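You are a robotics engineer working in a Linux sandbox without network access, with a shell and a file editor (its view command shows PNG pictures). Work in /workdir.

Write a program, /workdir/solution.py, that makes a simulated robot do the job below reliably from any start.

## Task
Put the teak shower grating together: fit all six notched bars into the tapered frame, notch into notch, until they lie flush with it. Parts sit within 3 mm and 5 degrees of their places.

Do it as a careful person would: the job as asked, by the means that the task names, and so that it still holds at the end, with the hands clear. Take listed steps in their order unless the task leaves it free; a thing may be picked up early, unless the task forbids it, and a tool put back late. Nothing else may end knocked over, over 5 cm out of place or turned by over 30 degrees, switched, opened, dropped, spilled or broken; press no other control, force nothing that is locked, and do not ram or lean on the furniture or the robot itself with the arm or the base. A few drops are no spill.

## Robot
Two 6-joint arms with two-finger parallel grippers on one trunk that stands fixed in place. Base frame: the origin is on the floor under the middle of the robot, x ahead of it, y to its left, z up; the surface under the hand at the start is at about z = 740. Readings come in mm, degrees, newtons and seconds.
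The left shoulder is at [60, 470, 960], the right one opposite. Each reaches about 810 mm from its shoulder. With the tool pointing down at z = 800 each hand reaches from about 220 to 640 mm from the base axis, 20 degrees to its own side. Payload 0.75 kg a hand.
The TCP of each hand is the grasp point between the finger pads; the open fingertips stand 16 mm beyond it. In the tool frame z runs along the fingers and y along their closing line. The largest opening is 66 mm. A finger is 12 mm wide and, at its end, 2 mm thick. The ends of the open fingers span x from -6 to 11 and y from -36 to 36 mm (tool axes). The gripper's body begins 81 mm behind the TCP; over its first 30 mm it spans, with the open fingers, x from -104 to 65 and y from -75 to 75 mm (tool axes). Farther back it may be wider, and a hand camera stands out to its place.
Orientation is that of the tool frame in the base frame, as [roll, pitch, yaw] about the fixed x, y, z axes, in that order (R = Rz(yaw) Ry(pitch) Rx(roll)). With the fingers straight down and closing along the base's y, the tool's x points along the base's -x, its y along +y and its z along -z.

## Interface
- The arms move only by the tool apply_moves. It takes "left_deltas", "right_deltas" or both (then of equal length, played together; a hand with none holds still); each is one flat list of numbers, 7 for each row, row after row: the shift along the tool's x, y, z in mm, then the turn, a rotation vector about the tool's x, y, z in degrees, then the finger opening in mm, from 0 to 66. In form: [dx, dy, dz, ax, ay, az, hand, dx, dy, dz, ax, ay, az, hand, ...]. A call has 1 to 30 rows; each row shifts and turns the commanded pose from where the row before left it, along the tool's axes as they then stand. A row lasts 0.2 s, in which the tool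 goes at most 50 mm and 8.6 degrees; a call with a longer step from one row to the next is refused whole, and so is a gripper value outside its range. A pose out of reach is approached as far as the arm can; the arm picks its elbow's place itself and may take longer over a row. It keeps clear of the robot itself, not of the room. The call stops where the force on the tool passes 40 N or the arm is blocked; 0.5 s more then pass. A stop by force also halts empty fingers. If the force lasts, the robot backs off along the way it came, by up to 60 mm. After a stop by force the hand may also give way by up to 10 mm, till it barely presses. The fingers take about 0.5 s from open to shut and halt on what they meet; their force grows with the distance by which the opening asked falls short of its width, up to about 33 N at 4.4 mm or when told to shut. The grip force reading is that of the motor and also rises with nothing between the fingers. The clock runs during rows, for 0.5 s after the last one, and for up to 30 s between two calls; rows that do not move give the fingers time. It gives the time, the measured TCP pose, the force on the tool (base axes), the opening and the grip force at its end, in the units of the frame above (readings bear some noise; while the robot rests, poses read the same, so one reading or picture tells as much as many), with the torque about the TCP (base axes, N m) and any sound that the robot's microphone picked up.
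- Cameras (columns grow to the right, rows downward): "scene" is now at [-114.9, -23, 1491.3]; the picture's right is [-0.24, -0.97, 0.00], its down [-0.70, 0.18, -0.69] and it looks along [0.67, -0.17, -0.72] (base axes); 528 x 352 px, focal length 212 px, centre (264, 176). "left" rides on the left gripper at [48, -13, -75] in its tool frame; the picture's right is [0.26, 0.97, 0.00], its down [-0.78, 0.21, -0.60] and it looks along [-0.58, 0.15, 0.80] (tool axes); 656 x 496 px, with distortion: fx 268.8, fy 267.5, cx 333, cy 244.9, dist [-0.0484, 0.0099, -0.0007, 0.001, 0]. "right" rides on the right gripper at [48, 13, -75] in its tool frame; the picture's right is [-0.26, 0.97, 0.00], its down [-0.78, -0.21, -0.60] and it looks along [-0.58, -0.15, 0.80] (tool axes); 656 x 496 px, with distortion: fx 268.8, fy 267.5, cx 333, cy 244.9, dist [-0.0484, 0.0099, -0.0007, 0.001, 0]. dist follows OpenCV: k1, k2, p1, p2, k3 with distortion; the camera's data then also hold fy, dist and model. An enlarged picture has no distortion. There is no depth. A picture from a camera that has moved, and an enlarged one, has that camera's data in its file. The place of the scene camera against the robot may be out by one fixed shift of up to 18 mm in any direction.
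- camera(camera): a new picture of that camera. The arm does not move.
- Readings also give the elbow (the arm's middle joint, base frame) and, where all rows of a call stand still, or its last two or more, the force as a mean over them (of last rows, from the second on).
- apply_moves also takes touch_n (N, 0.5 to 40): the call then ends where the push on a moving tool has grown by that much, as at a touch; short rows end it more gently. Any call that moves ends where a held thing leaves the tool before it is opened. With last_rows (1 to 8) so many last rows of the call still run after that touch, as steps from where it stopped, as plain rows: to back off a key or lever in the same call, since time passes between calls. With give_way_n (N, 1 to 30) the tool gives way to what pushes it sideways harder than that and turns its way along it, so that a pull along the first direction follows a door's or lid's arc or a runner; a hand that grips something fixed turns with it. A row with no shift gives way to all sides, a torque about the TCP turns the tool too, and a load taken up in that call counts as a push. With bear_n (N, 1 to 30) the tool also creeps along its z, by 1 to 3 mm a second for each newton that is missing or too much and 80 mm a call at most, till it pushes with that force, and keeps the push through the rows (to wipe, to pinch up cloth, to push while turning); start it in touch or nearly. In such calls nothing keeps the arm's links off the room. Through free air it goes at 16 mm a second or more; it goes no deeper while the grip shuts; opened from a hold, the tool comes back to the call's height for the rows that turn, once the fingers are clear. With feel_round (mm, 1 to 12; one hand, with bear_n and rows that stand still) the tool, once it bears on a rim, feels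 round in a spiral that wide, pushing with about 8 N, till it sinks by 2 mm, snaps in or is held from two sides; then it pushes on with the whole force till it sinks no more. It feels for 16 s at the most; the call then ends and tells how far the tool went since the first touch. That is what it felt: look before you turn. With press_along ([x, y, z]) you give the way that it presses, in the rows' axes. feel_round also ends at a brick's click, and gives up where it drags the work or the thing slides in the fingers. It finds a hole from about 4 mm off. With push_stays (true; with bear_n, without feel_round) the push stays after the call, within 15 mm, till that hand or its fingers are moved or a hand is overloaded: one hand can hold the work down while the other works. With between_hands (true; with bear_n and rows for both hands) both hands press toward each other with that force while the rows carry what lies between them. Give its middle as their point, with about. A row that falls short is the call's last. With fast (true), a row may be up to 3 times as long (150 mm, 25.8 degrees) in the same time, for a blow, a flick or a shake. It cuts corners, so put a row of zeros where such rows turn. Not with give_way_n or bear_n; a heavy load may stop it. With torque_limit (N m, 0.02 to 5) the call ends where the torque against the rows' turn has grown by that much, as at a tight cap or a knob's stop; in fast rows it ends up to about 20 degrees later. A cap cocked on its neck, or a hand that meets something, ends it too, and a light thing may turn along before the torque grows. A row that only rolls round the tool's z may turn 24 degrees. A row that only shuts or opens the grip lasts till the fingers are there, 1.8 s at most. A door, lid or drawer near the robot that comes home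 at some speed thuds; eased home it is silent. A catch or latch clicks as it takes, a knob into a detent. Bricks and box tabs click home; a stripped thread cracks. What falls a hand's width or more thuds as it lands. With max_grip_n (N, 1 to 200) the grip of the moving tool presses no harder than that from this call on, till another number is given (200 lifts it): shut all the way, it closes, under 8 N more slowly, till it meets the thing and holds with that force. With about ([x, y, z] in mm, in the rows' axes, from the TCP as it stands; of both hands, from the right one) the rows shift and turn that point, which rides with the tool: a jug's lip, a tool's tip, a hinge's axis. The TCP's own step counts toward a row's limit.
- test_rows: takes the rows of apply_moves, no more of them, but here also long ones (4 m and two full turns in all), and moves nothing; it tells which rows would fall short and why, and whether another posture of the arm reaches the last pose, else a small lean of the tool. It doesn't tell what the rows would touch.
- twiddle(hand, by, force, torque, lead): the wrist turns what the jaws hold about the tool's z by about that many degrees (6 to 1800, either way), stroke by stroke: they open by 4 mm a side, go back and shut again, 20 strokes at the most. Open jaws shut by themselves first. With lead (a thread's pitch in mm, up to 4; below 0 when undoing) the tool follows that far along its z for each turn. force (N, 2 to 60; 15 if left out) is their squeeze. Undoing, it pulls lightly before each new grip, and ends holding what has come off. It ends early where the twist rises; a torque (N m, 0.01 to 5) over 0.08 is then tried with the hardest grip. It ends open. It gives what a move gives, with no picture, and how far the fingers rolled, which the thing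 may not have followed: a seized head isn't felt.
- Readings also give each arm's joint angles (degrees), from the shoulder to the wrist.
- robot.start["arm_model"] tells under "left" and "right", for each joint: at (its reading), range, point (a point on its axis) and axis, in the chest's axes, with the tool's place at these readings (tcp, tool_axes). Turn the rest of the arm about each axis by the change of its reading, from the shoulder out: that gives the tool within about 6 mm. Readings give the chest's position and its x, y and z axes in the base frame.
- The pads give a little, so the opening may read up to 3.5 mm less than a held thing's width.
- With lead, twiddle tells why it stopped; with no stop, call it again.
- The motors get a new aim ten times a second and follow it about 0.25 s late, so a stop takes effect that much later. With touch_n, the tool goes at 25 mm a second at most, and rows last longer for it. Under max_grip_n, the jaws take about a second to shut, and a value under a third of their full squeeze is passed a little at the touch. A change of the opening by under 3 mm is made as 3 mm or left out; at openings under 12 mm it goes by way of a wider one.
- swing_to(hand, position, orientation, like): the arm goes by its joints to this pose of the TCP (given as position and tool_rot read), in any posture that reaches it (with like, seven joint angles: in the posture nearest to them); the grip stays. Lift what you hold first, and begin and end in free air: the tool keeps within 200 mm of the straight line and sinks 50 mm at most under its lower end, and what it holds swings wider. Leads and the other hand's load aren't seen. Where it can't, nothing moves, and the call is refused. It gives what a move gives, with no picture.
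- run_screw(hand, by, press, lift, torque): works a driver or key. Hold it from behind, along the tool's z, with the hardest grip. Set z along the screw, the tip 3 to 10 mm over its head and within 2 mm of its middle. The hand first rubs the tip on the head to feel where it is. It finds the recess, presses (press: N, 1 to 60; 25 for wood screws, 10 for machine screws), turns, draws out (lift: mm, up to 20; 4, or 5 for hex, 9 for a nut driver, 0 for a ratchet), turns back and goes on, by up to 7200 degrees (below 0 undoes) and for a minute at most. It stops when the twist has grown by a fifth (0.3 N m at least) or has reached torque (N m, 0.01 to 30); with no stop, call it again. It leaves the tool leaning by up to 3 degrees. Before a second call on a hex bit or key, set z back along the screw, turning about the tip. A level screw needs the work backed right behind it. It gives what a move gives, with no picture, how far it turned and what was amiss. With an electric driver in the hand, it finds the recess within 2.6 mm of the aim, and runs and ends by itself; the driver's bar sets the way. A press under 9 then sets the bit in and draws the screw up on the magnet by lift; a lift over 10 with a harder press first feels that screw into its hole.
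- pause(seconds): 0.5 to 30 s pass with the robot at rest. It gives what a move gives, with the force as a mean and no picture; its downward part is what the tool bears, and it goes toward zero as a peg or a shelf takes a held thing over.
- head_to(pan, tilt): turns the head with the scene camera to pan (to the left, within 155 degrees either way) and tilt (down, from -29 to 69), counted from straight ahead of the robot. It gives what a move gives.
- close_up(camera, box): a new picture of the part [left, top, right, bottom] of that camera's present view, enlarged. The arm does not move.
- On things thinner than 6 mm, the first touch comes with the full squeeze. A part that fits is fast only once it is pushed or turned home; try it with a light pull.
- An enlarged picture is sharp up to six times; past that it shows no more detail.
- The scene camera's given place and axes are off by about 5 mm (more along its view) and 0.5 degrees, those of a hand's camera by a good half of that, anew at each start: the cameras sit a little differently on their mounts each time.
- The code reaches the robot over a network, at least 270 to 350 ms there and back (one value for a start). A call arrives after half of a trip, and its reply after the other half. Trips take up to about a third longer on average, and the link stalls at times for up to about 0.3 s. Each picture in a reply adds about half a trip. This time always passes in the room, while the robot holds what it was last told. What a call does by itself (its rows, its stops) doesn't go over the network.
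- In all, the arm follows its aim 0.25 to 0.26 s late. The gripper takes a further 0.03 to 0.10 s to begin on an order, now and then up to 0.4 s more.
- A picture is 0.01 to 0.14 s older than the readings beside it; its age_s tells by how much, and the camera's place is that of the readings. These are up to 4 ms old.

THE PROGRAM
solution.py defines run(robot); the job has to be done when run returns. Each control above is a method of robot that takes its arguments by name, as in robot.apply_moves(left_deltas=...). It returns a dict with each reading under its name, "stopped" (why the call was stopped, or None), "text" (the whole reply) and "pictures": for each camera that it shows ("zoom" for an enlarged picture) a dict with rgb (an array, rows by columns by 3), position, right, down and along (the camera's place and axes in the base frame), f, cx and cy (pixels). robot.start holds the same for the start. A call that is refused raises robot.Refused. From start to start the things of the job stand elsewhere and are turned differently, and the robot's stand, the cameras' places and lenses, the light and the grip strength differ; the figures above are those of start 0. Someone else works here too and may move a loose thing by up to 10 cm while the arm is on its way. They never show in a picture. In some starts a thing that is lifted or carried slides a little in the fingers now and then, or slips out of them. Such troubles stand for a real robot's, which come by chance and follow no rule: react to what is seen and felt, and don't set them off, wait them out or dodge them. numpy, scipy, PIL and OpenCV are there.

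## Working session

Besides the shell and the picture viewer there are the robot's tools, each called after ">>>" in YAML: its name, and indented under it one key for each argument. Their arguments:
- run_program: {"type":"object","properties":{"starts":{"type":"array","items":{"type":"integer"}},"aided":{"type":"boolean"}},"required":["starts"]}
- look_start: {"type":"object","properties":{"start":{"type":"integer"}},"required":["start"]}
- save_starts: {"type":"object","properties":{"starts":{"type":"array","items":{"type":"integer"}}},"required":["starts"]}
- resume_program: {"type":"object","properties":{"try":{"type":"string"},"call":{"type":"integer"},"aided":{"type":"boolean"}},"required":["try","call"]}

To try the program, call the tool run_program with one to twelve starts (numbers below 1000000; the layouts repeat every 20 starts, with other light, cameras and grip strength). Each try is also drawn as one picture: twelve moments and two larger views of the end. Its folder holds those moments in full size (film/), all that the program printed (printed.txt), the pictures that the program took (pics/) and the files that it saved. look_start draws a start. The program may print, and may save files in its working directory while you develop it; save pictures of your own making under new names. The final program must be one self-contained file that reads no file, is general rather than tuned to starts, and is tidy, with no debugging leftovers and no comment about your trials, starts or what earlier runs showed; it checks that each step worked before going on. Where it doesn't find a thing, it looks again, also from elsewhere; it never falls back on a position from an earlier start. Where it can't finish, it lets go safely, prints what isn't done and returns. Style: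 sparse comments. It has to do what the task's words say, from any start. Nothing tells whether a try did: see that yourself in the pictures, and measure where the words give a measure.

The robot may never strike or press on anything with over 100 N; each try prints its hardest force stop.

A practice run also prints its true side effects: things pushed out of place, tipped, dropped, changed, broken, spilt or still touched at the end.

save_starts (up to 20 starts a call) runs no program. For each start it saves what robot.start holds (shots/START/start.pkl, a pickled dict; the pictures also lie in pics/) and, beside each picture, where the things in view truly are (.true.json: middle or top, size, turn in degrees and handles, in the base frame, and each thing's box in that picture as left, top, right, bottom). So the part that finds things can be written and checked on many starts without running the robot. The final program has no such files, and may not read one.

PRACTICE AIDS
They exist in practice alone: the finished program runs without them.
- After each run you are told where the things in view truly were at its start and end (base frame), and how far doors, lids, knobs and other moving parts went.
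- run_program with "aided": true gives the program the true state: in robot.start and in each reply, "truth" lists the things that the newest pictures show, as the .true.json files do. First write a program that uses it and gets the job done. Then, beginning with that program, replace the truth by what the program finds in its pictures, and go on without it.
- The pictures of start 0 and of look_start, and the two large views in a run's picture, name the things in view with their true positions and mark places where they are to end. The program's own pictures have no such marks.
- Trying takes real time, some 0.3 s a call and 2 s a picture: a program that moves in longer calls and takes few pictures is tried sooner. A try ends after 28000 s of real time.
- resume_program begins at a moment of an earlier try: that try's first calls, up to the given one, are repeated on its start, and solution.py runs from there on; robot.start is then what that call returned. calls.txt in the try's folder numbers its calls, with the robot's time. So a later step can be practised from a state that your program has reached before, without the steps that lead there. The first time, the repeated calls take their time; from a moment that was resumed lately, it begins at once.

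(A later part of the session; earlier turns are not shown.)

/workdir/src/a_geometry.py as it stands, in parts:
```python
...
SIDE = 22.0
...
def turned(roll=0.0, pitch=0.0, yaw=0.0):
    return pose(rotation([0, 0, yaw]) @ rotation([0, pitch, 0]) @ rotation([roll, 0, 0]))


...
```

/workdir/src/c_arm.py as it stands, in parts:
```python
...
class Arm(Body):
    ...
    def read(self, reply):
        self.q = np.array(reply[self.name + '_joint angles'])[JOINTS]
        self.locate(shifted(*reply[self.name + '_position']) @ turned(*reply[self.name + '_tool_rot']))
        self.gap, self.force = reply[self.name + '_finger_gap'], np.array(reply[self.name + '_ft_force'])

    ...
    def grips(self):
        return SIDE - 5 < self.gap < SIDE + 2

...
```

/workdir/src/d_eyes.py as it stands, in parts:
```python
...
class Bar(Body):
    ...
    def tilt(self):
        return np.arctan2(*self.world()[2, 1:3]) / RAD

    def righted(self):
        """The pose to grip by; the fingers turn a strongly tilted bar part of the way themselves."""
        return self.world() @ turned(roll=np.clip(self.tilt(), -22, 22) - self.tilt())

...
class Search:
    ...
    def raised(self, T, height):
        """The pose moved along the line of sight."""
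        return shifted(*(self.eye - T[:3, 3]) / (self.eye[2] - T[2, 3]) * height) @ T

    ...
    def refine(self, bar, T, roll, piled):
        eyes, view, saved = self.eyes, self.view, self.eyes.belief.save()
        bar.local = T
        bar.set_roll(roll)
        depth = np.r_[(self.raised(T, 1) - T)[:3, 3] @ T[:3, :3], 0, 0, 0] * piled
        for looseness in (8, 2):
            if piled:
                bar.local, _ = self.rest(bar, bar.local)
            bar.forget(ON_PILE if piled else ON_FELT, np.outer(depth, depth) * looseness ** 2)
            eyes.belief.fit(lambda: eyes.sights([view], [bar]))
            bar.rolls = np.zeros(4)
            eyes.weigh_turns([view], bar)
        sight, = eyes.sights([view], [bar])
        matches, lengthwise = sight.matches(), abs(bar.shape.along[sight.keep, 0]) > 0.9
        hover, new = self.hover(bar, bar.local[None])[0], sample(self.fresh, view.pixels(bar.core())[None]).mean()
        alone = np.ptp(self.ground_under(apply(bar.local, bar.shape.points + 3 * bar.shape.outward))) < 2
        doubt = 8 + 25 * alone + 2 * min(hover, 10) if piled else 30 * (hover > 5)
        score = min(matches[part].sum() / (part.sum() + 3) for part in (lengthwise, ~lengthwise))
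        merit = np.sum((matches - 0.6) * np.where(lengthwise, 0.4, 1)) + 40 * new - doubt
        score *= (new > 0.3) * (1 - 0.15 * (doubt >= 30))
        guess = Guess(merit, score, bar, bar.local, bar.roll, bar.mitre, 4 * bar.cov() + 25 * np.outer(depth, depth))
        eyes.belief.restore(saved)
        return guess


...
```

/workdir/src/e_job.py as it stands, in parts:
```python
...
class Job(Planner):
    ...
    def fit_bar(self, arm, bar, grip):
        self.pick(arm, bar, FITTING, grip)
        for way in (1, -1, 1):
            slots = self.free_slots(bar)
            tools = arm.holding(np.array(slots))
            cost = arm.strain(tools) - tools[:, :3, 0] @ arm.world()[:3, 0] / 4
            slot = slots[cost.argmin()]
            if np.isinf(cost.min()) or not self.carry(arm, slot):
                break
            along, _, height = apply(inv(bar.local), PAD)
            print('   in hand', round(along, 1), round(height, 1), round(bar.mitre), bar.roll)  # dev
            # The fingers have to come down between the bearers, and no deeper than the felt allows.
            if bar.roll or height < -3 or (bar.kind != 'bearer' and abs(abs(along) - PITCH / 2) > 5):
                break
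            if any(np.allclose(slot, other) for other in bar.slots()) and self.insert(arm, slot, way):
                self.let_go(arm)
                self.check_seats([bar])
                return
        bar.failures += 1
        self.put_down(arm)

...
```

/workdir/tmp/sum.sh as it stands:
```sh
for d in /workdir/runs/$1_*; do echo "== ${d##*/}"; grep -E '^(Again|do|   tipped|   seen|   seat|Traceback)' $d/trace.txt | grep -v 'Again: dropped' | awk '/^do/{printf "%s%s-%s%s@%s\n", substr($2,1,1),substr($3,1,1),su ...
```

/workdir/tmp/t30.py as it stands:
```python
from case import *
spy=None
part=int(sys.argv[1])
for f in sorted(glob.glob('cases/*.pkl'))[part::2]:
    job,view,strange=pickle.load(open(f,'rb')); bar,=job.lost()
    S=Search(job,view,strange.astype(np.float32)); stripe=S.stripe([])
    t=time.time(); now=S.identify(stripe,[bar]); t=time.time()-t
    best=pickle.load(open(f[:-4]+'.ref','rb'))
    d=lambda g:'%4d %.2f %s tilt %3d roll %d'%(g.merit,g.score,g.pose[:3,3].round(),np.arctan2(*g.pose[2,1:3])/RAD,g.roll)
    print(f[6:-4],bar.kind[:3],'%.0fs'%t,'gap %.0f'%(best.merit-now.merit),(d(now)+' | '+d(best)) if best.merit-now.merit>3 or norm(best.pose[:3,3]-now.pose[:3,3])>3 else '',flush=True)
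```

```bash
cd /workdir && python3 - <<'E'
p='src/e_job.py'; s=open(p).read()
s=s.replace('''            # The fingers have to come down between the bearers, and no deeper than the felt allows.
            if bar.roll or height < -3 or (''','''            # A bar that has slid in the fingers is laid down and taken anew.
            if bar.roll or not -3 < height < 9 or (''')
open(p,'w').write(s)
p='src/c_arm.py'; s=open(p).read()
s=s.replace("return SIDE - 5 < self.gap < SIDE + 2","return SIDE - 5 < self.gap < SIDE + 6")
open(p,'w').write(s)
p='src/d_eyes.py'; s=open(p).read()
s=s.replace('''    def righted(self):
''','''    def level(self):
        """Takes the face that is most nearly up as the top."""
        turns = round(self.tilt() / 90)
        self.local, self.roll = self.local @ turned(roll=-90 * turns), (self.roll + turns) % 4

    def righted(self):
''')
s=s.replace('''        depth = np.r_[(self.raised(T, 1) - T)[:3, 3] @ T[:3, :3], 0, 0, 0] * piled
        for looseness in (8, 2):
            if piled:
''','''        for looseness in (8, 2):
            bar.level()
            depth = np.r_[(self.raised(T, 1) - T)[:3, 3] @ bar.local[:3, :3], 0, 0, 0] * piled
            if piled:
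''')
open(p,'w').write(s)
E
cd tmp; (OMP_NUM_THREADS=1 python3 t30.py 0 > o1.txt 2>&1 & OMP_NUM_THREADS=1 python3 t30.py 1 > o2.txt 2>&1; wait); sort o1.txt o2.txt | grep -vE 'gap -?[012] $'; cd ..; python3 tmp/build.py dev x_early
```

```text
01712_286 lon 8s gap 3  107 0.88 [-44. -40.  10.] tilt  -1 roll 0 |  111 0.88 [-45. -40.  11.] tilt  -1 roll 0
01712_77 bea 4s gap 5  119 0.96 [-104.  184.    3.] tilt  12 roll 0 |  125 0.95 [-105.  183.    4.] tilt  12 roll 0
01818_447 bea 7s gap 7   84 0.83 [ 57. -30.   8.] tilt -40 roll 2 |   92 0.87 [ 54. -31.   8.] tilt -26 roll 2
02317_278 sho 7s gap 5   88 0.86 [51. -8. -2.] tilt  -1 roll 0 |   93 0.89 [50. -7. -0.] tilt  -1 roll 0
0234_521 med 7s gap 4   99 0.87 [ 1. -4.  5.] tilt  35 roll 0 |  103 0.88 [ 0. -4.  6.] tilt  35 roll 0
0236_971 med 6s gap 3 
```

>>> run_program:
  starts: [17,6,9,0]

```text
start 17: the program ran to its end; ended at 1008 s after 670 calls; force stops 0; side effects: none; picture: runs/024_start17/film.png
truly, at the start (base frame, mm): notched teak bearer middle [411.0, 204.0, 763.0], turned -88.0 degrees; notched teak bearer middle [520.0, -528.0, 763.0], turned -89.0 degrees; notched teak bearer middle [465.0, 65.0, 763.0], turned -90.0 degrees; long teak cross slat middle [455.0, -490.0, 763.0], turned 0.0 degrees; medium teak cross slat middle [455.0, 125.0, 763.0], turned 180.0 degrees; short teak cross slat middle [455.0, -370.0, 763.0], turned 180.0 degrees; teak grating frame middle [455.0, -150.0, 765.0], turned -90.0 degrees; grating work board middle [455.0, -150.0, 750.0], turned -90.0 degrees
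truly, at the end (base frame, mm): notched teak bearer middle [454.0, -149.0, 767.0], turned 90.0 degrees; notched teak bearer middle [454.0, -199.0, 767.0], turned -90.0 degrees; notched teak bearer middle [455.0, -99.0, 767.0], turned -90.0 degrees; long teak cross slat middle [405.0, -149.0, 767.0], turned -90.0 degrees; medium teak cross slat middle [454.0, -150.0, 767.0], turned -90.0 degrees; short teak cross slat middle [505.0, -150.0, 767.0], turned -90.0 degrees
All []
calls 670 cpu 85

start 6: the program ran to its end; ended at 2426 s after 1321 calls; force stops 0; side effects: none; picture: runs/024_start6/film.png
truly, at the start (base frame, mm): notched teak bearer middle [445.0, 185.0, 763.0], turned -90.0 degrees; notched teak bearer middle [455.0, -430.0, 763.0], turned -90.0 degrees; notched teak bearer middle [465.0, 65.0, 763.0], turned -90.0 degrees; long teak cross slat middle [455.0, -490.0, 763.0], turned 0.0 degrees; medium teak cross slat middle [455.0, 125.0, 763.0], turned 180.0 degrees; short teak cross slat middle [409.0, -358.0, 763.0], turned 175.0 degrees; teak grating frame middle [455.0, -150.0, 765.0], turned -90.0 degrees; grating work board middle [455.0, -150.0, 750.0], turned -90.0 degrees
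truly, at the end (base frame, mm): notched teak bearer middle [456.0, -99.0, 773.0], turned -91.0 degrees; notched teak bearer middle [455.0, -199.0, 770.0], turned -91.0 degrees; notched teak bearer middle [456.0, -149.0, 771.0], turned -91.0 degrees; long teak cross slat middle [406.0, -149.0, 772.0], turned -91.0 degrees; medium teak cross slat middle [455.0, 125.0, 763.0], turned 180.0 degrees; short teak cross slat middle [481.0, -336.0, 763.0], turned -166.0 degrees
Not ['long slat', 'medium slat', 'short slat']
calls 1321 cpu 580

start 9: the program ran to its end; ended at 1092 s after 707 calls; force stops 0; side effects: none; picture: runs/024_start9/film.png
truly, at the start (base frame, mm): notched teak bearer middle [395.0, 185.0, 763.0], turned -90.0 degrees; notched teak bearer middle [405.0, -430.0, 763.0], turned -90.0 degrees; notched teak bearer middle [415.0, 65.0, 763.0], turned -90.0 degrees; long teak cross slat middle [405.0, -490.0, 763.0], turned 0.0 degrees; medium teak cross slat middle [405.0, 125.0, 763.0], turned 180.0 degrees; short teak cross slat middle [405.0, -370.0, 763.0], turned 180.0 degrees; teak grating frame middle [405.0, -150.0, 765.0], turned -90.0 degrees; grating work board middle [405.0, -150.0, 750.0], turned -90.0 degrees
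truly, at the end (base frame, mm): notched teak bearer middle [405.0, -100.0, 767.0], turned -90.0 degrees; notched teak bearer middle [406.0, -200.0, 767.0], turned -90.0 degrees; notched teak bearer middle [405.0, -150.0, 767.0], turned -90.0 degrees; long teak cross slat middle [356.0, -150.0, 767.0], turned -90.0 degrees; medium teak cross slat middle [405.0, -150.0, 767.0], turned -90.0 degrees; short teak cross slat middle [456.0, -150.0, 767.0], turned -90.0 degrees
All []
calls 707 cpu 104

start 0: the program ran to its end; ended at 953 s after 572 calls; force stops 0; side effects: none; picture: runs/024_start0/film.png
truly, at the start (base frame, mm): notched teak bearer middle [495.0, 85.0, 763.0], turned -90.0 degrees; notched teak bearer middle [505.0, -530.0, 763.0], turned -90.0 degrees; notched teak bearer middle [515.0, -35.0, 763.0], turned -90.0 degrees; long teak cross slat middle [505.0, -590.0, 763.0], turned 0.0 degrees; medium teak cross slat middle [505.0, 25.0, 763.0], turned 180.0 degrees; short teak cross slat middle [505.0, -470.0, 763.0], turned 180.0 degrees; teak grating frame middle [505.0, -250.0, 765.0], turned -90.0 degrees; grating work board middle [505.0, -250.0, 750.0], turned -90.0 degrees
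truly, at the end (base frame, mm): notched teak bearer middle [504.0, -250.0, 767.0], turned -90.0 degrees; notched teak bearer middle [504.0, -300.0, 767.0], turned -90.0 degrees; notched teak bearer middle [504.0, -200.0, 767.0], turned -90.0 degrees; long teak cross slat middle [454.0, -250.0, 767.0], turned -90.0 degrees; medium teak cross slat middle [504.0, -250.0, 767.0], turned -90.0 degrees; short teak cross slat middle [554.0, -250.0, 767.0], turned -90.0 degrees
All []
calls 572 cpu 179
```

```bash
cd /workdir && bash tmp/sum.sh 024 | sed 's/Again //g; s/the //g; s/ slat//g' | cut -c1-1800
```

```text
== 024_start0
fr-bea@12|EARLY bearer 3|fr-bea@48|drawn 0.94|fr-bea@92|EARLY bearer 4|unsure ['bearer']|ml-bea@141|bearer not as seen 147|ml-bea@153|fr-bea@184|EARLY bearer 0|fr-bea@217|drawn 0.94|fr-sho@261|EARLY short 0|fr-lon@303|EARLY long 2|fr-lon@349|drawn 0.89|ml-med@404|fr-sho@437|drawn 0.9|fr-med@491|EARLY medium 0|fr-med@524|drawn 0.89|
== 024_start17
fr-bea@12|ml-bea@51|bearer not as seen 57|ml-bea@63|fr-bea@94|EARLY bearer 2|fr-bea@131|drawn 0.96|ml-bea@177|fr-bea@208|EARLY bearer 4|unsure ['bearer']|fr-sho@257|EARLY short 2|mr-sho@290|short was not gripped 311|mr-sho@320|drawn 0.84|fr-lon@362|EARLY long 2|mr-lon@399|drawn 0.86|fr-lon@435|fr-sho@478|ml-med@521|fr-med@550|EARLY medium 2|mr-med@587|drawn 0.91|fr-med@623|
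== 024_start6
fr-bea@12|EARLY bearer 0|fr-bea@47|drawn 0.95|ml-bea@93|fr-bea@126|EARLY bearer 2|fr-bea@167|drawn 0.94|SLIP|fr-bea@193|drawn 0.96|ml-bea@241|fr-bea@272|fr-bea@309|bearer not as seen 312|fr-bea@318|EARLY bearer 4|unsure ['bearer']|fr-sho@373|EARLY short 2|mr-sho@414|drawn 0.92|fr-lon@452|EARLY long 2|mr-lon@493|drawn 0.9|SLIP|fr-lon@517|fr-sho@554|fr-sho@587|fr-sho@622|fr-lon@659|fr-lon@694|fr-sho@727|SLIP|fr-lon@752|fr-lon@791|   seen False [0.09 0.93 4.3 ] 0.96 5.0|long is wedged 837|mr-shor2@854|mr-shor3@898|fr-sho@944|fr-sho@994|SLIP|fr-sho@1032|fr-lon@1071|long not as seen 1077|fr-lon@1083|fr-lon@1118|long was not gripped 1133|fr-lon@1142|long not as seen 1145|fr-lon@1151|long not as seen 1154|fr-lon@1160|long not as seen 1166|fr-lon@1172|long not as seen 1178|fr-lon@1184|long not as seen 1187|fr-lon@1193|long not as seen 1199|fr-lon@1205|long was not gripped 1220|fr-lon@1229|long was not gripped 1244|fr-lon@1253|long was not gripped 1268|fr-lon@1277|long not as seen 1283|fr-lon@1289|long not as seen 1295|fr-lon@1301|long not as seen 1307|fr-lon@1313|long not as seen 1319|
== 024_start9
fr-bea@12|bearer not as seen 18|fr-bea@24|EARLY bearer 1|fr-bea@58|drawn 0.97|ml-bea@100|fr-bea@131|EARLY bearer 2|fr-bea@166|drawn 0.95|ml-bea@210|fr-bea@239|EARLY bearer 0|fr-bea@270|drawn 0.96|fr-sho@315|EARLY short 3|fr-sho@355|short not as seen 358|mr-sho@364|drawn 0.93|fr-lon@402|EARLY long 3|mr-lon@438|drawn 0.91|fr-lon@474|fr-sho@517|ml-med@564|fr-med@593|EARLY medium 0|mr-med@626|drawn 0.9|fr-med@658|
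```

```bash
cd /workdir && awk '/^do .* 517$/{p=1} p{print; n++} n>62{exit}' runs/024_start6/trace.txt | grep -v '^survey' | cut -c1-130; grep -h 'in hand' runs/024_start6/trace.txt | tr -s ' ' | cut -d' ' -f4,5 | tr '\n' ';'
```

```text
do fit_bar right long slat [-45.6  -70.25   9.59] [ 0.07 -1.18 86.61] 0 1.6 10 517
do fit_bar right short slat [ -13.15 -215.43  -15.02] [ -0.02   0.01 -14.42] 0 1.3 1 554
do fit_bar right short slat [  16.15 -190.93  -15.02] [-0.01  0.   14.85] 0 2.2 12 587
do fit_bar right short slat [ -13.42 -191.04  -15.02] [-0.02  0.   15.59] 0 2.8 1 622
do fit_bar right long slat [  -5.68 -323.99  -14.97] [ -0.3    0.03 -14.61] 0 2.6 0 659
do fit_bar right long slat [ -17.55 -275.62  -15.01] [-0.03 -0.01 30.34] 0 2.1 10 694
do fit_bar right short slat [  30.21 -168.43  -15.25] [-0.08 -0.01 15.32] 0 2.3 1 727
   STOP 743 stopped in row 7 (right hand): the held thing left the tool; the commanded pose is now the measured one
A step failed: stopped in row 7 (right hand): the held thing left the tool; the commanded pose is now the measured one
Again: stopped in row 7 (right hand): the held thing left the tool; the commanded pose is now the measured one 743
   trial short slat 138 0.92 [  59.55 -178.54  -15.01] [-0.02  0.   27.26] 2 [  54. -175.]
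do fit_bar right long slat [  12.8  -288.69  -14.98] [-0.13 -0.01 14.89] 0 2.8 10 752
do fit_bar right long slat [  13.33 -321.98  -15.  ] [-0.04 -0.   -0.33] 0 1.9 0 791
   in hand 26.5 4.4 -92 0
   slide [-5.71 -5.34 26.03] [-0.08  2.97  0.22] [-4.6 -3.  13.6]
   slide [ 1.48 -8.2  19.12] [-0.98  3.06 -0.01] [-8.4 -3.2  3.6]
   slide [ 0.88 -6.68 15.72] [-0.75 -0.66 -0.18] [-3.  -1.4  9.1]
   slide [ 1.03 -6.34 15.52] [-1.05 -0.37  0.01] [-11.4  -7.   13. ]
   slide [-0.01  2.31  9.59] [-0.66 -0.07 -0.11] [-2.3 -3.4  2.8]
   slide [0.01 1.38 3.8 ] [-0.15 -0.36  0.11] [-1.   1.6 19.8]
   slide [0.33 1.3  4.12] [-0.04 -0.66  0.03] [2.3 2.8 6. ]
   slide [0.06 1.24 3.69] [ 0.16 -0.86  0.04] [1.  1.8 4.4]
   slide [0.08 1.11 4.37] [-0.34 -1.78 -0.01] [3.6 5.7 0.1]
   seen False [0.09 0.93 4.3 ] 0.96 5.0
A step failed: the long slat is wedged
Again: the long slat is wedged 837
   trial long slat 75 0.62 [-55.77   0.25  -0.41] [ 0.87  0.58 88.5 ] 0 [-42.   7.]
   trial long slat 7 0.49 [-84.56 -67.38  14.09] [-28.96 -29.04  85.17] 0 [ -44. -103.]
   trial long slat -11 0.42 [-80.28 101.01  14.77] [-29.89 -28.86  84.87] 0 [-40. 117.]
   trial long slat -32 0.29 [-71.35 -48.82  17.72] [ 4.15 22.13 74.5 ] 0 [-54. -65.]
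   trial long slat -10 0.25 [-71.62  32.3   20.65] [14.11 -9.62 99.8 ] 0 [-54.  55.]
   trial long slat -19 0.0 [-56.84 -60.31  16.77] [-19.37 -18.57  87.84] 0 [-48. -55.]
   trial long slat -31 0.0 [-42.12 -16.91  13.51] [-20.58 -18.58  78.44] 0 [-30.  -9.]
   trial long slat -40 0.0 [ -61.09 -124.68   12.94] [-21.57 -12.35  79.26] 0 [ -62. -127.]
   trial long slat 6 0.42 [-52.47  22.48   9.96] [-15.95 -16.74  88.3 ] 0 [-48.   3.]
   trial long slat -40 0.11 [-71.83  25.13  14.83] [-16.2  -17.66  96.27] 0 [-66.   5.]
   trial long slat -32 0.09 [-60.97 -82.85  13.85] [-19.27 -16.6   84.38] 0 [ -50. -119.]
   trial long slat -41 0.23 [-57.96  91.24  10.32] [ 4.78  2.24 89.98] 0 [-48. 121.]
   trial long slat -20 0.16 [-59.01 -20.68  17.11] [-27.95  -4.48  83.46] 0 [-66.  -5.]
   trial long slat -54 0.0 [-54.77 132.62  17.7 ] [ -7.62 -29.56  89.64] 0 [-48. 127.]
   trial long slat 2 0.0 [-60.22  23.84  14.62] [-13.56 -30.48  89.01] 0 [-50.   7.]
   trial long slat -46 0.0 [-60.4  111.05  11.6 ] [ 23.42  26.15 156.94] 0 [-56.  95.]
   trial long slat -62 0.0 [-100.02  138.41   12.73] [  9.05  20.6  133.67] 0 [-106.  139.]
do move_bar right short slat [  59.9  -178.56  -15.43] [-0.19 -0.04 27.28] 2 2.3 12 854
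   tipped [   8.05 -303.94  -10.44] -25.96268861157644 [-5.5 -2.   6.3] 878
   trial short slat 134 0.95 [  11.49 -290.3   -15.05] [  0.     0.02 164.83] 3 [   6. -289.]
   trial long slat 73 0.55 [-55.73   0.22  -0.36] [ 0.62  0.69 88.33] 0 [-42.   7.]
   trial long slat 11 0.54 [-84.68 -67.38  14.33] [-29.05 -28.84  85.16] 0 [ -44. -103.]
   trial long slat -10 0.4 [-80.43 100.59  14.97] [-29.81 -28.94  84.92] 0 [-40. 117.]
   trial long slat -35 0.25 [-72.07 -48.05  18.75] [ 4.03 22.12 74.5 ] 0 [-54. -65.]
   trial long slat -11 0.23 [-71.33  32.31  20.33] [14.1  -9.67 99.82] 0 [-54.  55.]
   trial long slat -16 0.0 [-52.42 -46.24   8.13] [-15.28 -14.07  88.43] 0 [-48. -53.]
   trial long slat -42 0.0 [-29.46  -8.83  11.82] [-15.68 -12.7   74.4 ] 0 [-22. -11.]
   trial long slat -87 0.0 [ -62.82 -118.91   14.42] [15.7  14.46 78.84] 0 [ -60. -127.]
22.7 1.4;-25.1 2.7;-26.1 -1.7;-25.8 5.4;-25.7 2.5;23.2 6.9;26.8 3.3;26.5 4.4;
```

```bash
cd /workdir && ls && wc -l src/*.py && cat tmp/build.py && cat src/e_job.py
```

```text
pics
runs
shots
solution.py
src
start0
tmp
  163 src/a_geometry.py
  240 src/b_vision.py
  236 src/c_arm.py
  455 src/d_eyes.py
   45 src/dev.py
  431 src/e_job.py
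   34 src/x_drop.py
   26 src/x_early.py
   11 src/x_lose.py
   30 src/x_off.py
   19 src/x_survey.py
   29 src/x_topple.py
 1719 total
import sys,glob
src=''.join(open(f).read() for f in sorted(glob.glob('/workdir/src/[a-e]_*.py')))
if len(sys.argv)==1:
    src=''.join(l for l in src.splitlines(True) if not l.rstrip().endswith('# dev'))
else:
    for f in sys.argv[1:]: src+='\n\n'+open('/workdir/src/'+f+'.py').read()
open('/workdir/solution.py','w').write(src)


GRIP_DEPTH = 13.5
# The middle of the pads' hold, in tool axes.
PAD = np.array([3.5, 0, 14.4 - GRIP_DEPTH / 2])
IN_HAND = np.array([1.5, 0.7, 1.5, 0.7, 1.0, 0.7])
Grips = namedtuple('Grips', 'poses along cost')
Plan = namedtuple('Plan', 'cost arm bar grip')


def grips(places, leans):
    """Tool poses in a bar's axes, with the place along the bar and a cost for each."""
    options = list(itertools.product(places, (0, 180), leans))
    poses = [shifted(s, 0, (SIDE - GRIP_DEPTH) / 2) @ turned(pitch=lean, yaw=yaw) @ DOWN @ shifted(*-PAD)
             for s, yaw, lean in options]
    along, _, lean = np.array(options, float).T
    return Grips(np.array(poses), along, (lean / 11) ** 2 + 2 * (abs(along) > PITCH))


FITTING = grips((25, -25), (0, -7, 7, -14, 14))
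MOVING = grips((25, -25, 72, -72), (0, -10, 10, -20, 20, -32))


def tipped(side):
    """Tips a bar toward this side, about its lower edge."""
    edge = shifted(0, side * SIDE / 2, -SIDE / 2)
    return edge @ turned(roll=-36 * side) @ inv(edge)


def above(T, height):
    return shifted(z=max(0, height - T[2, 3])) @ T


def cheapest(plans):
    return min(plans, key=lambda plan: plan.cost, default=Plan(np.inf, None, None, None))


class Planner(Eyes):
    """Chooses arms, grips, slots and places by their costs."""

    def fitter(self):
        return min(self.arms, key=lambda arm: arm.posture(DOWN)[0])

    def obstacles(self, bar):
        return np.concatenate([apply(thing.world(), thing.shape.points) for thing in self.things() if thing is not bar])

    def room(self, bar, along):
        """The free width on either side of a bar, at each place where the fingers may come down."""
        u, v, w = apply(inv(bar.righted()), np.r_[self.obstacles(bar), self.board.shape.points]).T
        near = (w > SIDE / 2 - GRIP_DEPTH + 2) & (abs(u - np.array(along)[:, None]) < 12)
        return np.array([np.where(near & (v * side > 0), abs(v), 60).min(1) for side in (1, -1)]) - SIDE / 2

    def reach_costs(self, arm, bar, options):
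        """The cost of each grip; after a failure, chance makes another one the best."""
        chance = self.random.uniform(0.3, 1, len(options.cost)) * min(2 * bar.failures, 6)
        return options.cost + chance + arm.strain(bar.righted() @ options.poses)

    def pick_costs(self, arm, bar, options):
        room = self.room(bar, options.along).min(0)
        return self.reach_costs(arm, bar, options) + (np.maximum(22 - room, 0) / 7) ** 2 + 100 * (room < 5)

    def fitting_costs(self, bar):
        """For each grip, the cost of the best slot; a slat of unknown direction may have to be turned."""
        arm = self.fitter()
        cost = np.min([arm.strain(slot @ FITTING.poses) for slot in self.free_slots(bar)], axis=0)
        if bar.kind != 'bearer' and abs(bar.mitre) < 4:
            cost = (cost + np.minimum(arm.strain(bar.slots()[0] @ turned(yaw=180) @ FITTING.poses), 8)) / 2
        return cost

    def tightness(self, bar, places):
        """A cost of laying the bar at each place; infinite where it doesn't fit."""
        steps = np.linspace(-1, 1, 17)[:, None] * (bar.length / 2 - 7)
        line = places[:, None, :2, 3] + steps * places[:, None, :2, 0]
        keep = (abs(line) < BOARD - 14).all((1, 2)) & (abs(places[:, :2, 3]) > [120, 140]).any(1)
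        tall, low = (cKDTree(points[:, :2]).query(line[keep], distance_upper_bound=40)[0] - SIDE / 2
                     for points in (self.obstacles(bar), self.board.shape.points))
        tight = sum((np.maximum(want - gaps.min(1), 0) / unit) ** 2
                    for gaps, want, unit in ((tall, 12, 4), (tall[:, 4:13], 24, 6), (low, 11, 4)))
        brink = np.maximum(abs(line[keep]) + 60 - BOARD, 0).max(2) / 25
        cost = np.full(len(places), np.inf)
        cost[keep] = np.where(np.minimum(tall, low).min(1) > 4, tight + (brink ** 2).mean(1), np.inf)
        return cost

    def spots(self, bar):
        """Poses in which a bar may be let go, each with a cost for tightness and for the step that follows."""
        x, y, yaw = np.mgrid[-150:151:6, -372:373:12, 0:360:15].reshape(3, -1)
        places = np.array([turned(yaw=angle) @ LYING for angle in range(0, 360, 15)])[yaw // 15]
        places[:, :2, 3] = np.c_[x, y]
        near_edge = np.maximum(-places[:, :3, 3] @ self.base.world()[:3, 0] - 120, 0) / 20
        cost = self.tightness(bar, places) + near_edge
        places, cost = places[np.isfinite(cost)], cost[np.isfinite(cost)]
        side = bar.way_up()
        rests = places @ shifted(y=side * (SIDE + 4))
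        if side:
            finger = np.array([(u, side * v, 0, 1) for u in (-60, -20, 20, 60) for v in (55, 80)])
            gaps = cKDTree(self.obstacles(bar)[:, :2]).query((places @ finger.T)[:, :2].transpose(0, 2, 1))[0]
            cost = cost + self.tightness(bar, rests) + (np.maximum(24 - gaps.min(1), 0) / 3) ** 2
            places = places @ tipped(side)
        onward = FITTING.cost + self.fitting_costs(bar) + self.fitter().strain(rests[:, None] @ FITTING.poses)
        cost = cost + np.minimum(onward.min(1), 8 if side else 40)
        return places[np.isfinite(cost)], cost[np.isfinite(cost)]

    def fitting_plan(self, bar):
        cost = self.pick_costs(self.fitter(), bar, FITTING) + self.fitting_costs(bar)
        return Plan(cost.min(), self.fitter(), bar, cost.argmin())

    def moving_plan(self, bar):
        places, cost = self.spots(bar)
        costs = {arm: (cost[:, None] + arm.strain(places[:, None] @ MOVING.poses)).min(0, initial=np.inf) +
                 self.pick_costs(arm, bar, MOVING) for arm in self.arms}
        return cheapest(Plan(cost.min(), arm, bar, cost.argmin()) for arm, cost in costs.items())

    def dragging_plan(self, bar):
        free = self.room(bar, range(-100, 101, 20)).min(1).max()
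        costs = {arm: self.reach_costs(arm, bar, MOVING) + 100 * (free < 12) for arm in self.arms}
        return cheapest(Plan(cost.min(), arm, bar, cost.argmin()) for arm, cost in costs.items())


class Job(Planner):
    """The steps of the job, each checked before the next."""

    def hold_over(self, arm, point, back=0.0):
        """Holds the open hand over a point, or this much nearer to the robot."""
        self.make_way(arm)
        arm.opening = OPEN
        arm.move(above(arm.world(), 70), pose(self.base.world()[:3, :3], point) @ shifted(x=-back) @ DOWN, pace=45)

    def park(self, arm):
        goal = self.base.world() @ shifted(300, np.sign(arm.pivots[0, 1]) * 620, 960) @ DOWN
        if arm.miss(goal) > 60:
            arm.move(above(arm.world(), 70), goal, pace=45)

    def make_way(self, arm):
        self.park(self.arms[arm is self.arms[0]])

    def look_around(self):
        """Searches for lost bars with the hands' cameras."""
        for y in (-260, 0, 260):
            if self.lost():
                point = self.random.uniform([-20, y - 30, 140], [20, y + 30, 190])
                arm = min(self.arms, key=lambda arm: arm.posture(shifted(*point) @ DOWN)[0])
                self.hold_over(arm, point, 110)
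                view = self.hand_view(arm)
                if self.fit([view], [self.things()], 0.6, tries=3):
                    self.search(view)

    def look_at(self, arm, bar):
        """Finds the hand against the bar that it is about to touch."""
        self.stir()
        roll, tries = bar.roll, 4 + 2 * min(bar.failures, 3)
        bar.found = self.fit([self.hand_view(arm)], [self.things(), [bar]], 0.62, tries)
        if not bar.found or bar.roll != roll:
            raise Trouble('the %s does not lie as it was seen' % bar.kind)
        if self.drop_unseen(0.45):
            raise Trouble('a bar has been moved')

    def look_in_hand(self, arm):
        bar = arm.held
        views = [self.hand_view(arm), self.scene_view(bar.box(35))]
        self.stir()
        others = [thing for thing in self.things() if thing is not bar]
        for looseness in (0.7, 4):
            bar.loosen(IN_HAND * looseness)
            if self.fit(views, [others, [bar]], 0.68, tries=3):
                return True
        return False

    def approach(self, arm, bar, grip):
        """Brings the hand over its grip by sight; gives the tool's pose for each height over that."""
        def goal(height):
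            return bar.righted() @ shifted(z=height) @ grip

        self.make_way(arm)
        arm.move(above(arm.world(), 70), goal(90 if arm.finger_fits == 0 else 65), pace=45)
        self.look_at(arm, bar)
        arm.move(goal(26), pace=20)
        self.look_at(arm, bar)
        return goal

    def pick(self, arm, bar, options, grip):
        room = self.room(bar, [options.along[grip]])[:, 0]
        play = np.clip(np.maximum(room / 2 - 1.2, room - 9), 1.5, 10)
        arm.opening = SIDE + play.sum()
        goal = self.approach(arm, bar, shifted(y=(play[0] - play[1]) / 2) @ options.poses[grip])
        arm.move(goal(18), pace=5)
        arm.settle(goal(18), max(0.8, play.min() / 2))
        arm.move(goal(0), pace=6)
        arm.settle(goal(0), 1.8, 2)
        arm.set_opening(0, 5)
        if not arm.grips():
            raise Trouble('the %s was not gripped' % bar.kind)
        # The fingers centre the bar between them and square it up.
        T = inv(arm.world()) @ bar.world()
        ahead, side = T[:3, 0] * [1, 0, 1], np.array([0, np.sign(T[1, 1]), 0])
        bar.local = from_axes([ahead, side, np.cross(ahead, side)], T[:3, 3] * [1, 0, 1])
        bar.parent, arm.held, bar.checks = arm, bar, 0
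        bar.forget(IN_HAND)

    def draw_out(self, arm):
        """Lifts the held bar a little, and puts it back if it is wedged and brings the frame along."""
        bar, start = arm.held, arm.world()
        arm.move(shifted(z=14) @ start, pace=4)
        if not self.fit([self.frame_view()], [[self.frame]], 0.7):
            arm.move(start, pace=4)
            self.let_go(arm)
            bar.found = False
            raise Trouble('the %s is wedged' % bar.kind)
        print('Again drawn', round(self.agreement(self.frame), 2))  # dev

    def carry(self, arm, place):
        """Carries the held bar over a place; tells whether it is then seen in the hand."""
        bar = arm.held
        if bar.over_frame() and bar.box()[:, 2].min() < -3:
            self.draw_out(arm)
        height = self.obstacles(bar)[:, 2].max() + 30
        lifted = shifted(z=max(0, height - SIDE / 2 - bar.box()[:, 2].min())) @ bar.world()
        arm.move(arm.holding(lifted), arm.holding(above(place, height)), pace=28)
        if not arm.grips():
            raise Trouble('the %s has slipped out of the hand' % bar.kind)
        return self.look_in_hand(arm)

    def let_go(self, arm):
        if arm.held is not None:
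            arm.release().forget(UNSETTLED)
        arm.set_opening(max(31, arm.gap + 6), 4)
        arm.move(arm.world() @ shifted(z=-25), pace=10)

    def put_down(self, arm):
        """Lays the held bar on the felt, a quarter turn nearer to upright if it is not."""
        bar = arm.held
        places, cost = self.spots(bar)
        cost = cost + arm.strain(arm.holding(places)) + self.random.uniform(0, bar.failures + 0.5, len(cost))
        if not np.isfinite(cost.min(initial=np.inf)):
            raise Trouble('there is no place for the %s' % bar.kind)
        place, roll = places[cost.argmin()], bar.roll
        seen = self.carry(arm, place)
        if bar.roll != roll:
            raise Trouble('the %s has another face up than it seemed' % bar.kind)
        arm.move(arm.holding(shifted(z=30) @ place), pace=10)
        arm.settle(arm.holding(shifted(z=28) @ place), 3)
        arm.move(arm.holding(shifted(z=4) @ place), pace=8)
        arm.press([arm.holding(place)], [0, 0, -3])
        if bar.way_up():
            self.roll_over(arm)
        else:
            self.let_go(arm)
            bar.local, bar.found = shifted(*bar.local[:2, 3]) @ turned(yaw=bearing(bar.local[:3, 0])) @ LYING, seen
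            bar.forget(RESTING * [2, 2, 1, 1, 1, 2])

    def roll_over(self, arm):
        """Lets go of a bar that stands tipped on an edge, and pushes it on over with the upper finger."""
        bar, start = arm.release(), arm.world()
        ahead = np.cross([0, 0, bar.way_up()], bar.world()[:3, 0])
        print('   tipped', bar.world()[:3, 3], bar.box()[:, 2].min(), arm.force, self.robot.n)  # dev
        bar.found = False
        arm.set_opening(29, 4)
        arm.move(*[shifted(*ahead * far + [0, 0, up]) @ start for far, up in ((14, 1), (22, 5), (32, 18))], pace=1.8)

    def move_bar(self, arm, bar, grip):
        self.pick(arm, bar, MOVING, grip)
        self.put_down(arm)

    def drag_bar(self, arm, bar, grip):
        """Drags a bar away from what it lies against, with the shut fingertips on its top."""
        left, right = self.room(bar, range(-100, 101, 20)).min(1)
        side = 1 if left > right else -1
        arm.opening = 40.0
        goal = self.approach(arm, bar, shifted(0, -4 * side, GRIP_DEPTH + 1.5) @ MOVING.poses[grip])
        arm.set_opening(0)
        arm.move(goal(4), pace=6)
        arm.settle(goal(3), 1.5)
        arm.press([goal(0)], [0, 0, -3], 1)
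        away = np.cross([0, 0, side], bar.world()[:3, 0]) * min(max(left, right) / 2 + 3, 20)
        arm.press([shifted(*away) @ goal(0)], [0, 0, -5], 1.5)
        bar.found = False
        arm.move(shifted(z=15) @ arm.world(), pace=5)

    def fit_bar(self, arm, bar, grip):
        self.pick(arm, bar, FITTING, grip)
        for way in (1, -1, 1):
            slots = self.free_slots(bar)
            tools = arm.holding(np.array(slots))
            cost = arm.strain(tools) - tools[:, :3, 0] @ arm.world()[:3, 0] / 4
            slot = slots[cost.argmin()]
            if np.isinf(cost.min()) or not self.carry(arm, slot):
                break
            along, _, height = apply(inv(bar.local), PAD)
            print('   in hand', round(along, 1), round(height, 1), round(bar.mitre), bar.roll)  # dev
            # A bar that has slid in the fingers is laid down and taken anew.
            if bar.roll or not -3 < height < 9 or (bar.kind != 'bearer' and abs(abs(along) - PITCH / 2) > 5):
                break
            if any(np.allclose(slot, other) for other in bar.slots()) and self.insert(arm, slot, way):
                self.let_go(arm)
                self.check_seats([bar])
                return
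        bar.failures += 1
        self.put_down(arm)

    def insert(self, arm, slot, way):
        """Feels the bar into its slot: tilted so that an edge dips in, it slides along x, then along y."""
        bar = arm.held

        def at(x, y, z, roll=0.0, pitch=0.0):
            place = shifted(*slot[:3, 3] + [x * way, y * way, z]) @ turned(roll * way, pitch * way)
            return arm.holding(place @ pose(slot[:3, :3]))

        def slide(goals, force, pace):
            arm.press(goals, np.multiply(force, [way, way, 1]), pace)
            print('   slide', bar.world()[:3, 3] - slot[:3, 3], rotation_vector(bar.world()[:3, :3] @ slot[:3, :3].T), arm.force)  # dev
            return bar.world()[2, 3] - slot[2, 3]

        roll, pitch, top = (-3, 2, 19) if bar.kind == 'bearer' else (0, 3, 22.3)
        arm.move(at(-4.5, -4.5, 31, roll, pitch), pace=8)
        arm.settle(at(-4.5, -4.5, 30, roll, pitch), 2)
        slide([at(-4.5, -4.5, top, roll, pitch)], (0, 0, -4), 3)
        slide([at(1.5, -4.5, top, roll, pitch)], (4, 0, -5), 1.2)
        if slide([at(1, -4.5, 11, roll)], (2, 0, -5), 2.5) > 15:
            slide([at(x, -4.5, 11, roll) for x in (-1.5, 1)], (0, 0, -3), 1)
        slide([at(0, 2.5, 11, roll)], (0, 4, -5), 1)
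        if slide([at(0, 0.5, 0)], (0, 1, -6), 2.5) > 2:
            slide([at(x, y, 0) for x, y in ((0, -2), (-2, 0), (0, 2), (2, 0), (0, 0))], (0, 0, -3), 1)
        home = slide([], (0, 0, -11), 1) < 3
        slide([] if home else [arm.world()], (0, 0, -1), 3)
        self.base.loosen([0.7, 0.7, 0, 0, 0, 0.05])
        seen = self.look_in_hand(arm)
        print('   seen', seen, bar.world()[:3, 3] - slot[:3, 3], round(self.agreement(bar), 2), round(bar.distance_to(slot), 1))  # dev
        return bar.distance_to(slot) < 5 if seen else home

    def check_seats(self, bars):
        """Measures with the hand's and the scene camera whether these bars lie flush in their slots."""
        arm = self.fitter()
        for point in ((0, 0, 80), (-40, 20, 70)):
            self.hold_over(arm, point)
            for bar in bars:
                bar.seated = False
                bar.forget(UNSETTLED)
            if self.fit([self.hand_view(arm), self.frame_view()], [[self.frame]], 0.6, tries=3):
                for bar in bars:
                    print('   seat', bar.kind, round(self.agreement(bar), 2), round(min(map(bar.distance_to, bar.slots())), 1), bar.roll, round(bar.mitre))  # dev
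                    if self.agreement(bar) > 0.6 and bar.in_slot(2):
                        bar.seat()
            bars = [bar for bar in bars if not bar.seated]
            if not bars:
                return
        for bar in bars:
            bar.checks += 1

    def step(self):
        """Moves one bar on: first those that lie in the way, then the bearers, then the slats."""
        bearers_in = all(bar.seated for bar in self.bars if bar.kind == 'bearer')
        for bar in self.bars:
            bar.seated &= bearers_in or bar.kind == 'bearer'
        loose = [bar for bar in self.bars if bar.found and not bar.seated]
        due = [bar for bar in loose if (bar.kind != 'bearer') == bearers_in]
        unsure = [bar for bar in due if bar.in_slot(4) and bar.checks < CHECKS]
        if unsure:
            print('Again unsure', [bar.kind for bar in unsure])  # dev
            self.check_seats(unsure)
            return True
        free = [bar for bar in loose if not any(other.lies_on(bar) for other in loose)]
        in_way = [bar for bar in free if bar.over_frame() or any(bar.lies_on(other) for other in loose)]
        bars = in_way or [bar for bar in due if bar in free]
        fitting = [bar for bar in bars if bar in due and bar.roll == 0 and
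                   not any(other.over_frame() for other in loose if other is not bar)]
        for action, planner, choices, limit in ((self.fit_bar, self.fitting_plan, fitting, 14),
                                                (self.move_bar, self.moving_plan, bars, 100),
                                                (self.drag_bar, self.dragging_plan, bars, 100),
                                                (self.move_bar, self.moving_plan, bars, np.inf)):
            cost, arm, bar, grip = cheapest(map(planner, choices))
            if cost < limit:
                print('do', action.__name__, arm.name, bar.kind, bar.world()[:3, 3], rotation_vector(bar.world()[:3, :3]), bar.roll, round(cost, 1), grip, self.robot.n)  # dev
                try:
                    action(arm, bar, grip)
                except Trouble:
                    bar.failures += 1
                    raise
                return True
        return False

    def clear(self):
        """Lays down what a hand holds, and takes both hands away."""
        for arm in self.arms:
            for _ in range(3):
                if arm.held is not None and arm.grips():
                    arm.held.failures += 1
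                    self.attempt(self.put_down, arm)
            if arm.held is not None:
                arm.held.found = False
                if arm.grips():
                    self.attempt(arm.sink)
            if arm.opening == 0:
                self.let_go(arm)
            self.park(arm)

    def attempt(self, action, *arguments):
        try:
            return action(*arguments)
        except (Trouble, self.robot.Refused) as trouble:
            print('A step failed:', trouble)
            print('Again:', trouble, self.robot.n)  # dev

    def missing(self):
        return [bar.kind for bar in self.bars if not bar.seated]

    def advance(self):
        """One look and one step; gives False if there is nothing that can be done."""
        self.clear()
        self.survey()
        self.look_around()
        print('survey', [(b.kind[:3], b.found and b.world()[:3, 3].round().astype(int).tolist(), b.roll, round(float(b.mitre))) for b in self.bars if not b.seated])  # dev
        if self.missing():
            return self.step()
        self.check_seats(self.bars)
        self.finished = not self.missing()

    def work(self):
        self.finished, idle = False, 0
        for _ in range(45):
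            idle = idle + 1 if self.attempt(self.advance) is False else 0
            if self.finished or idle == 3:
                break
        self.attempt(self.clear)


def run(robot):
    job = Job(robot)
    job.work()
    if job.finished:
        print('All six bars lie flush in the frame.')
    else:
        print('Not done:', ', '.join(job.missing()) or 'the last check')
```

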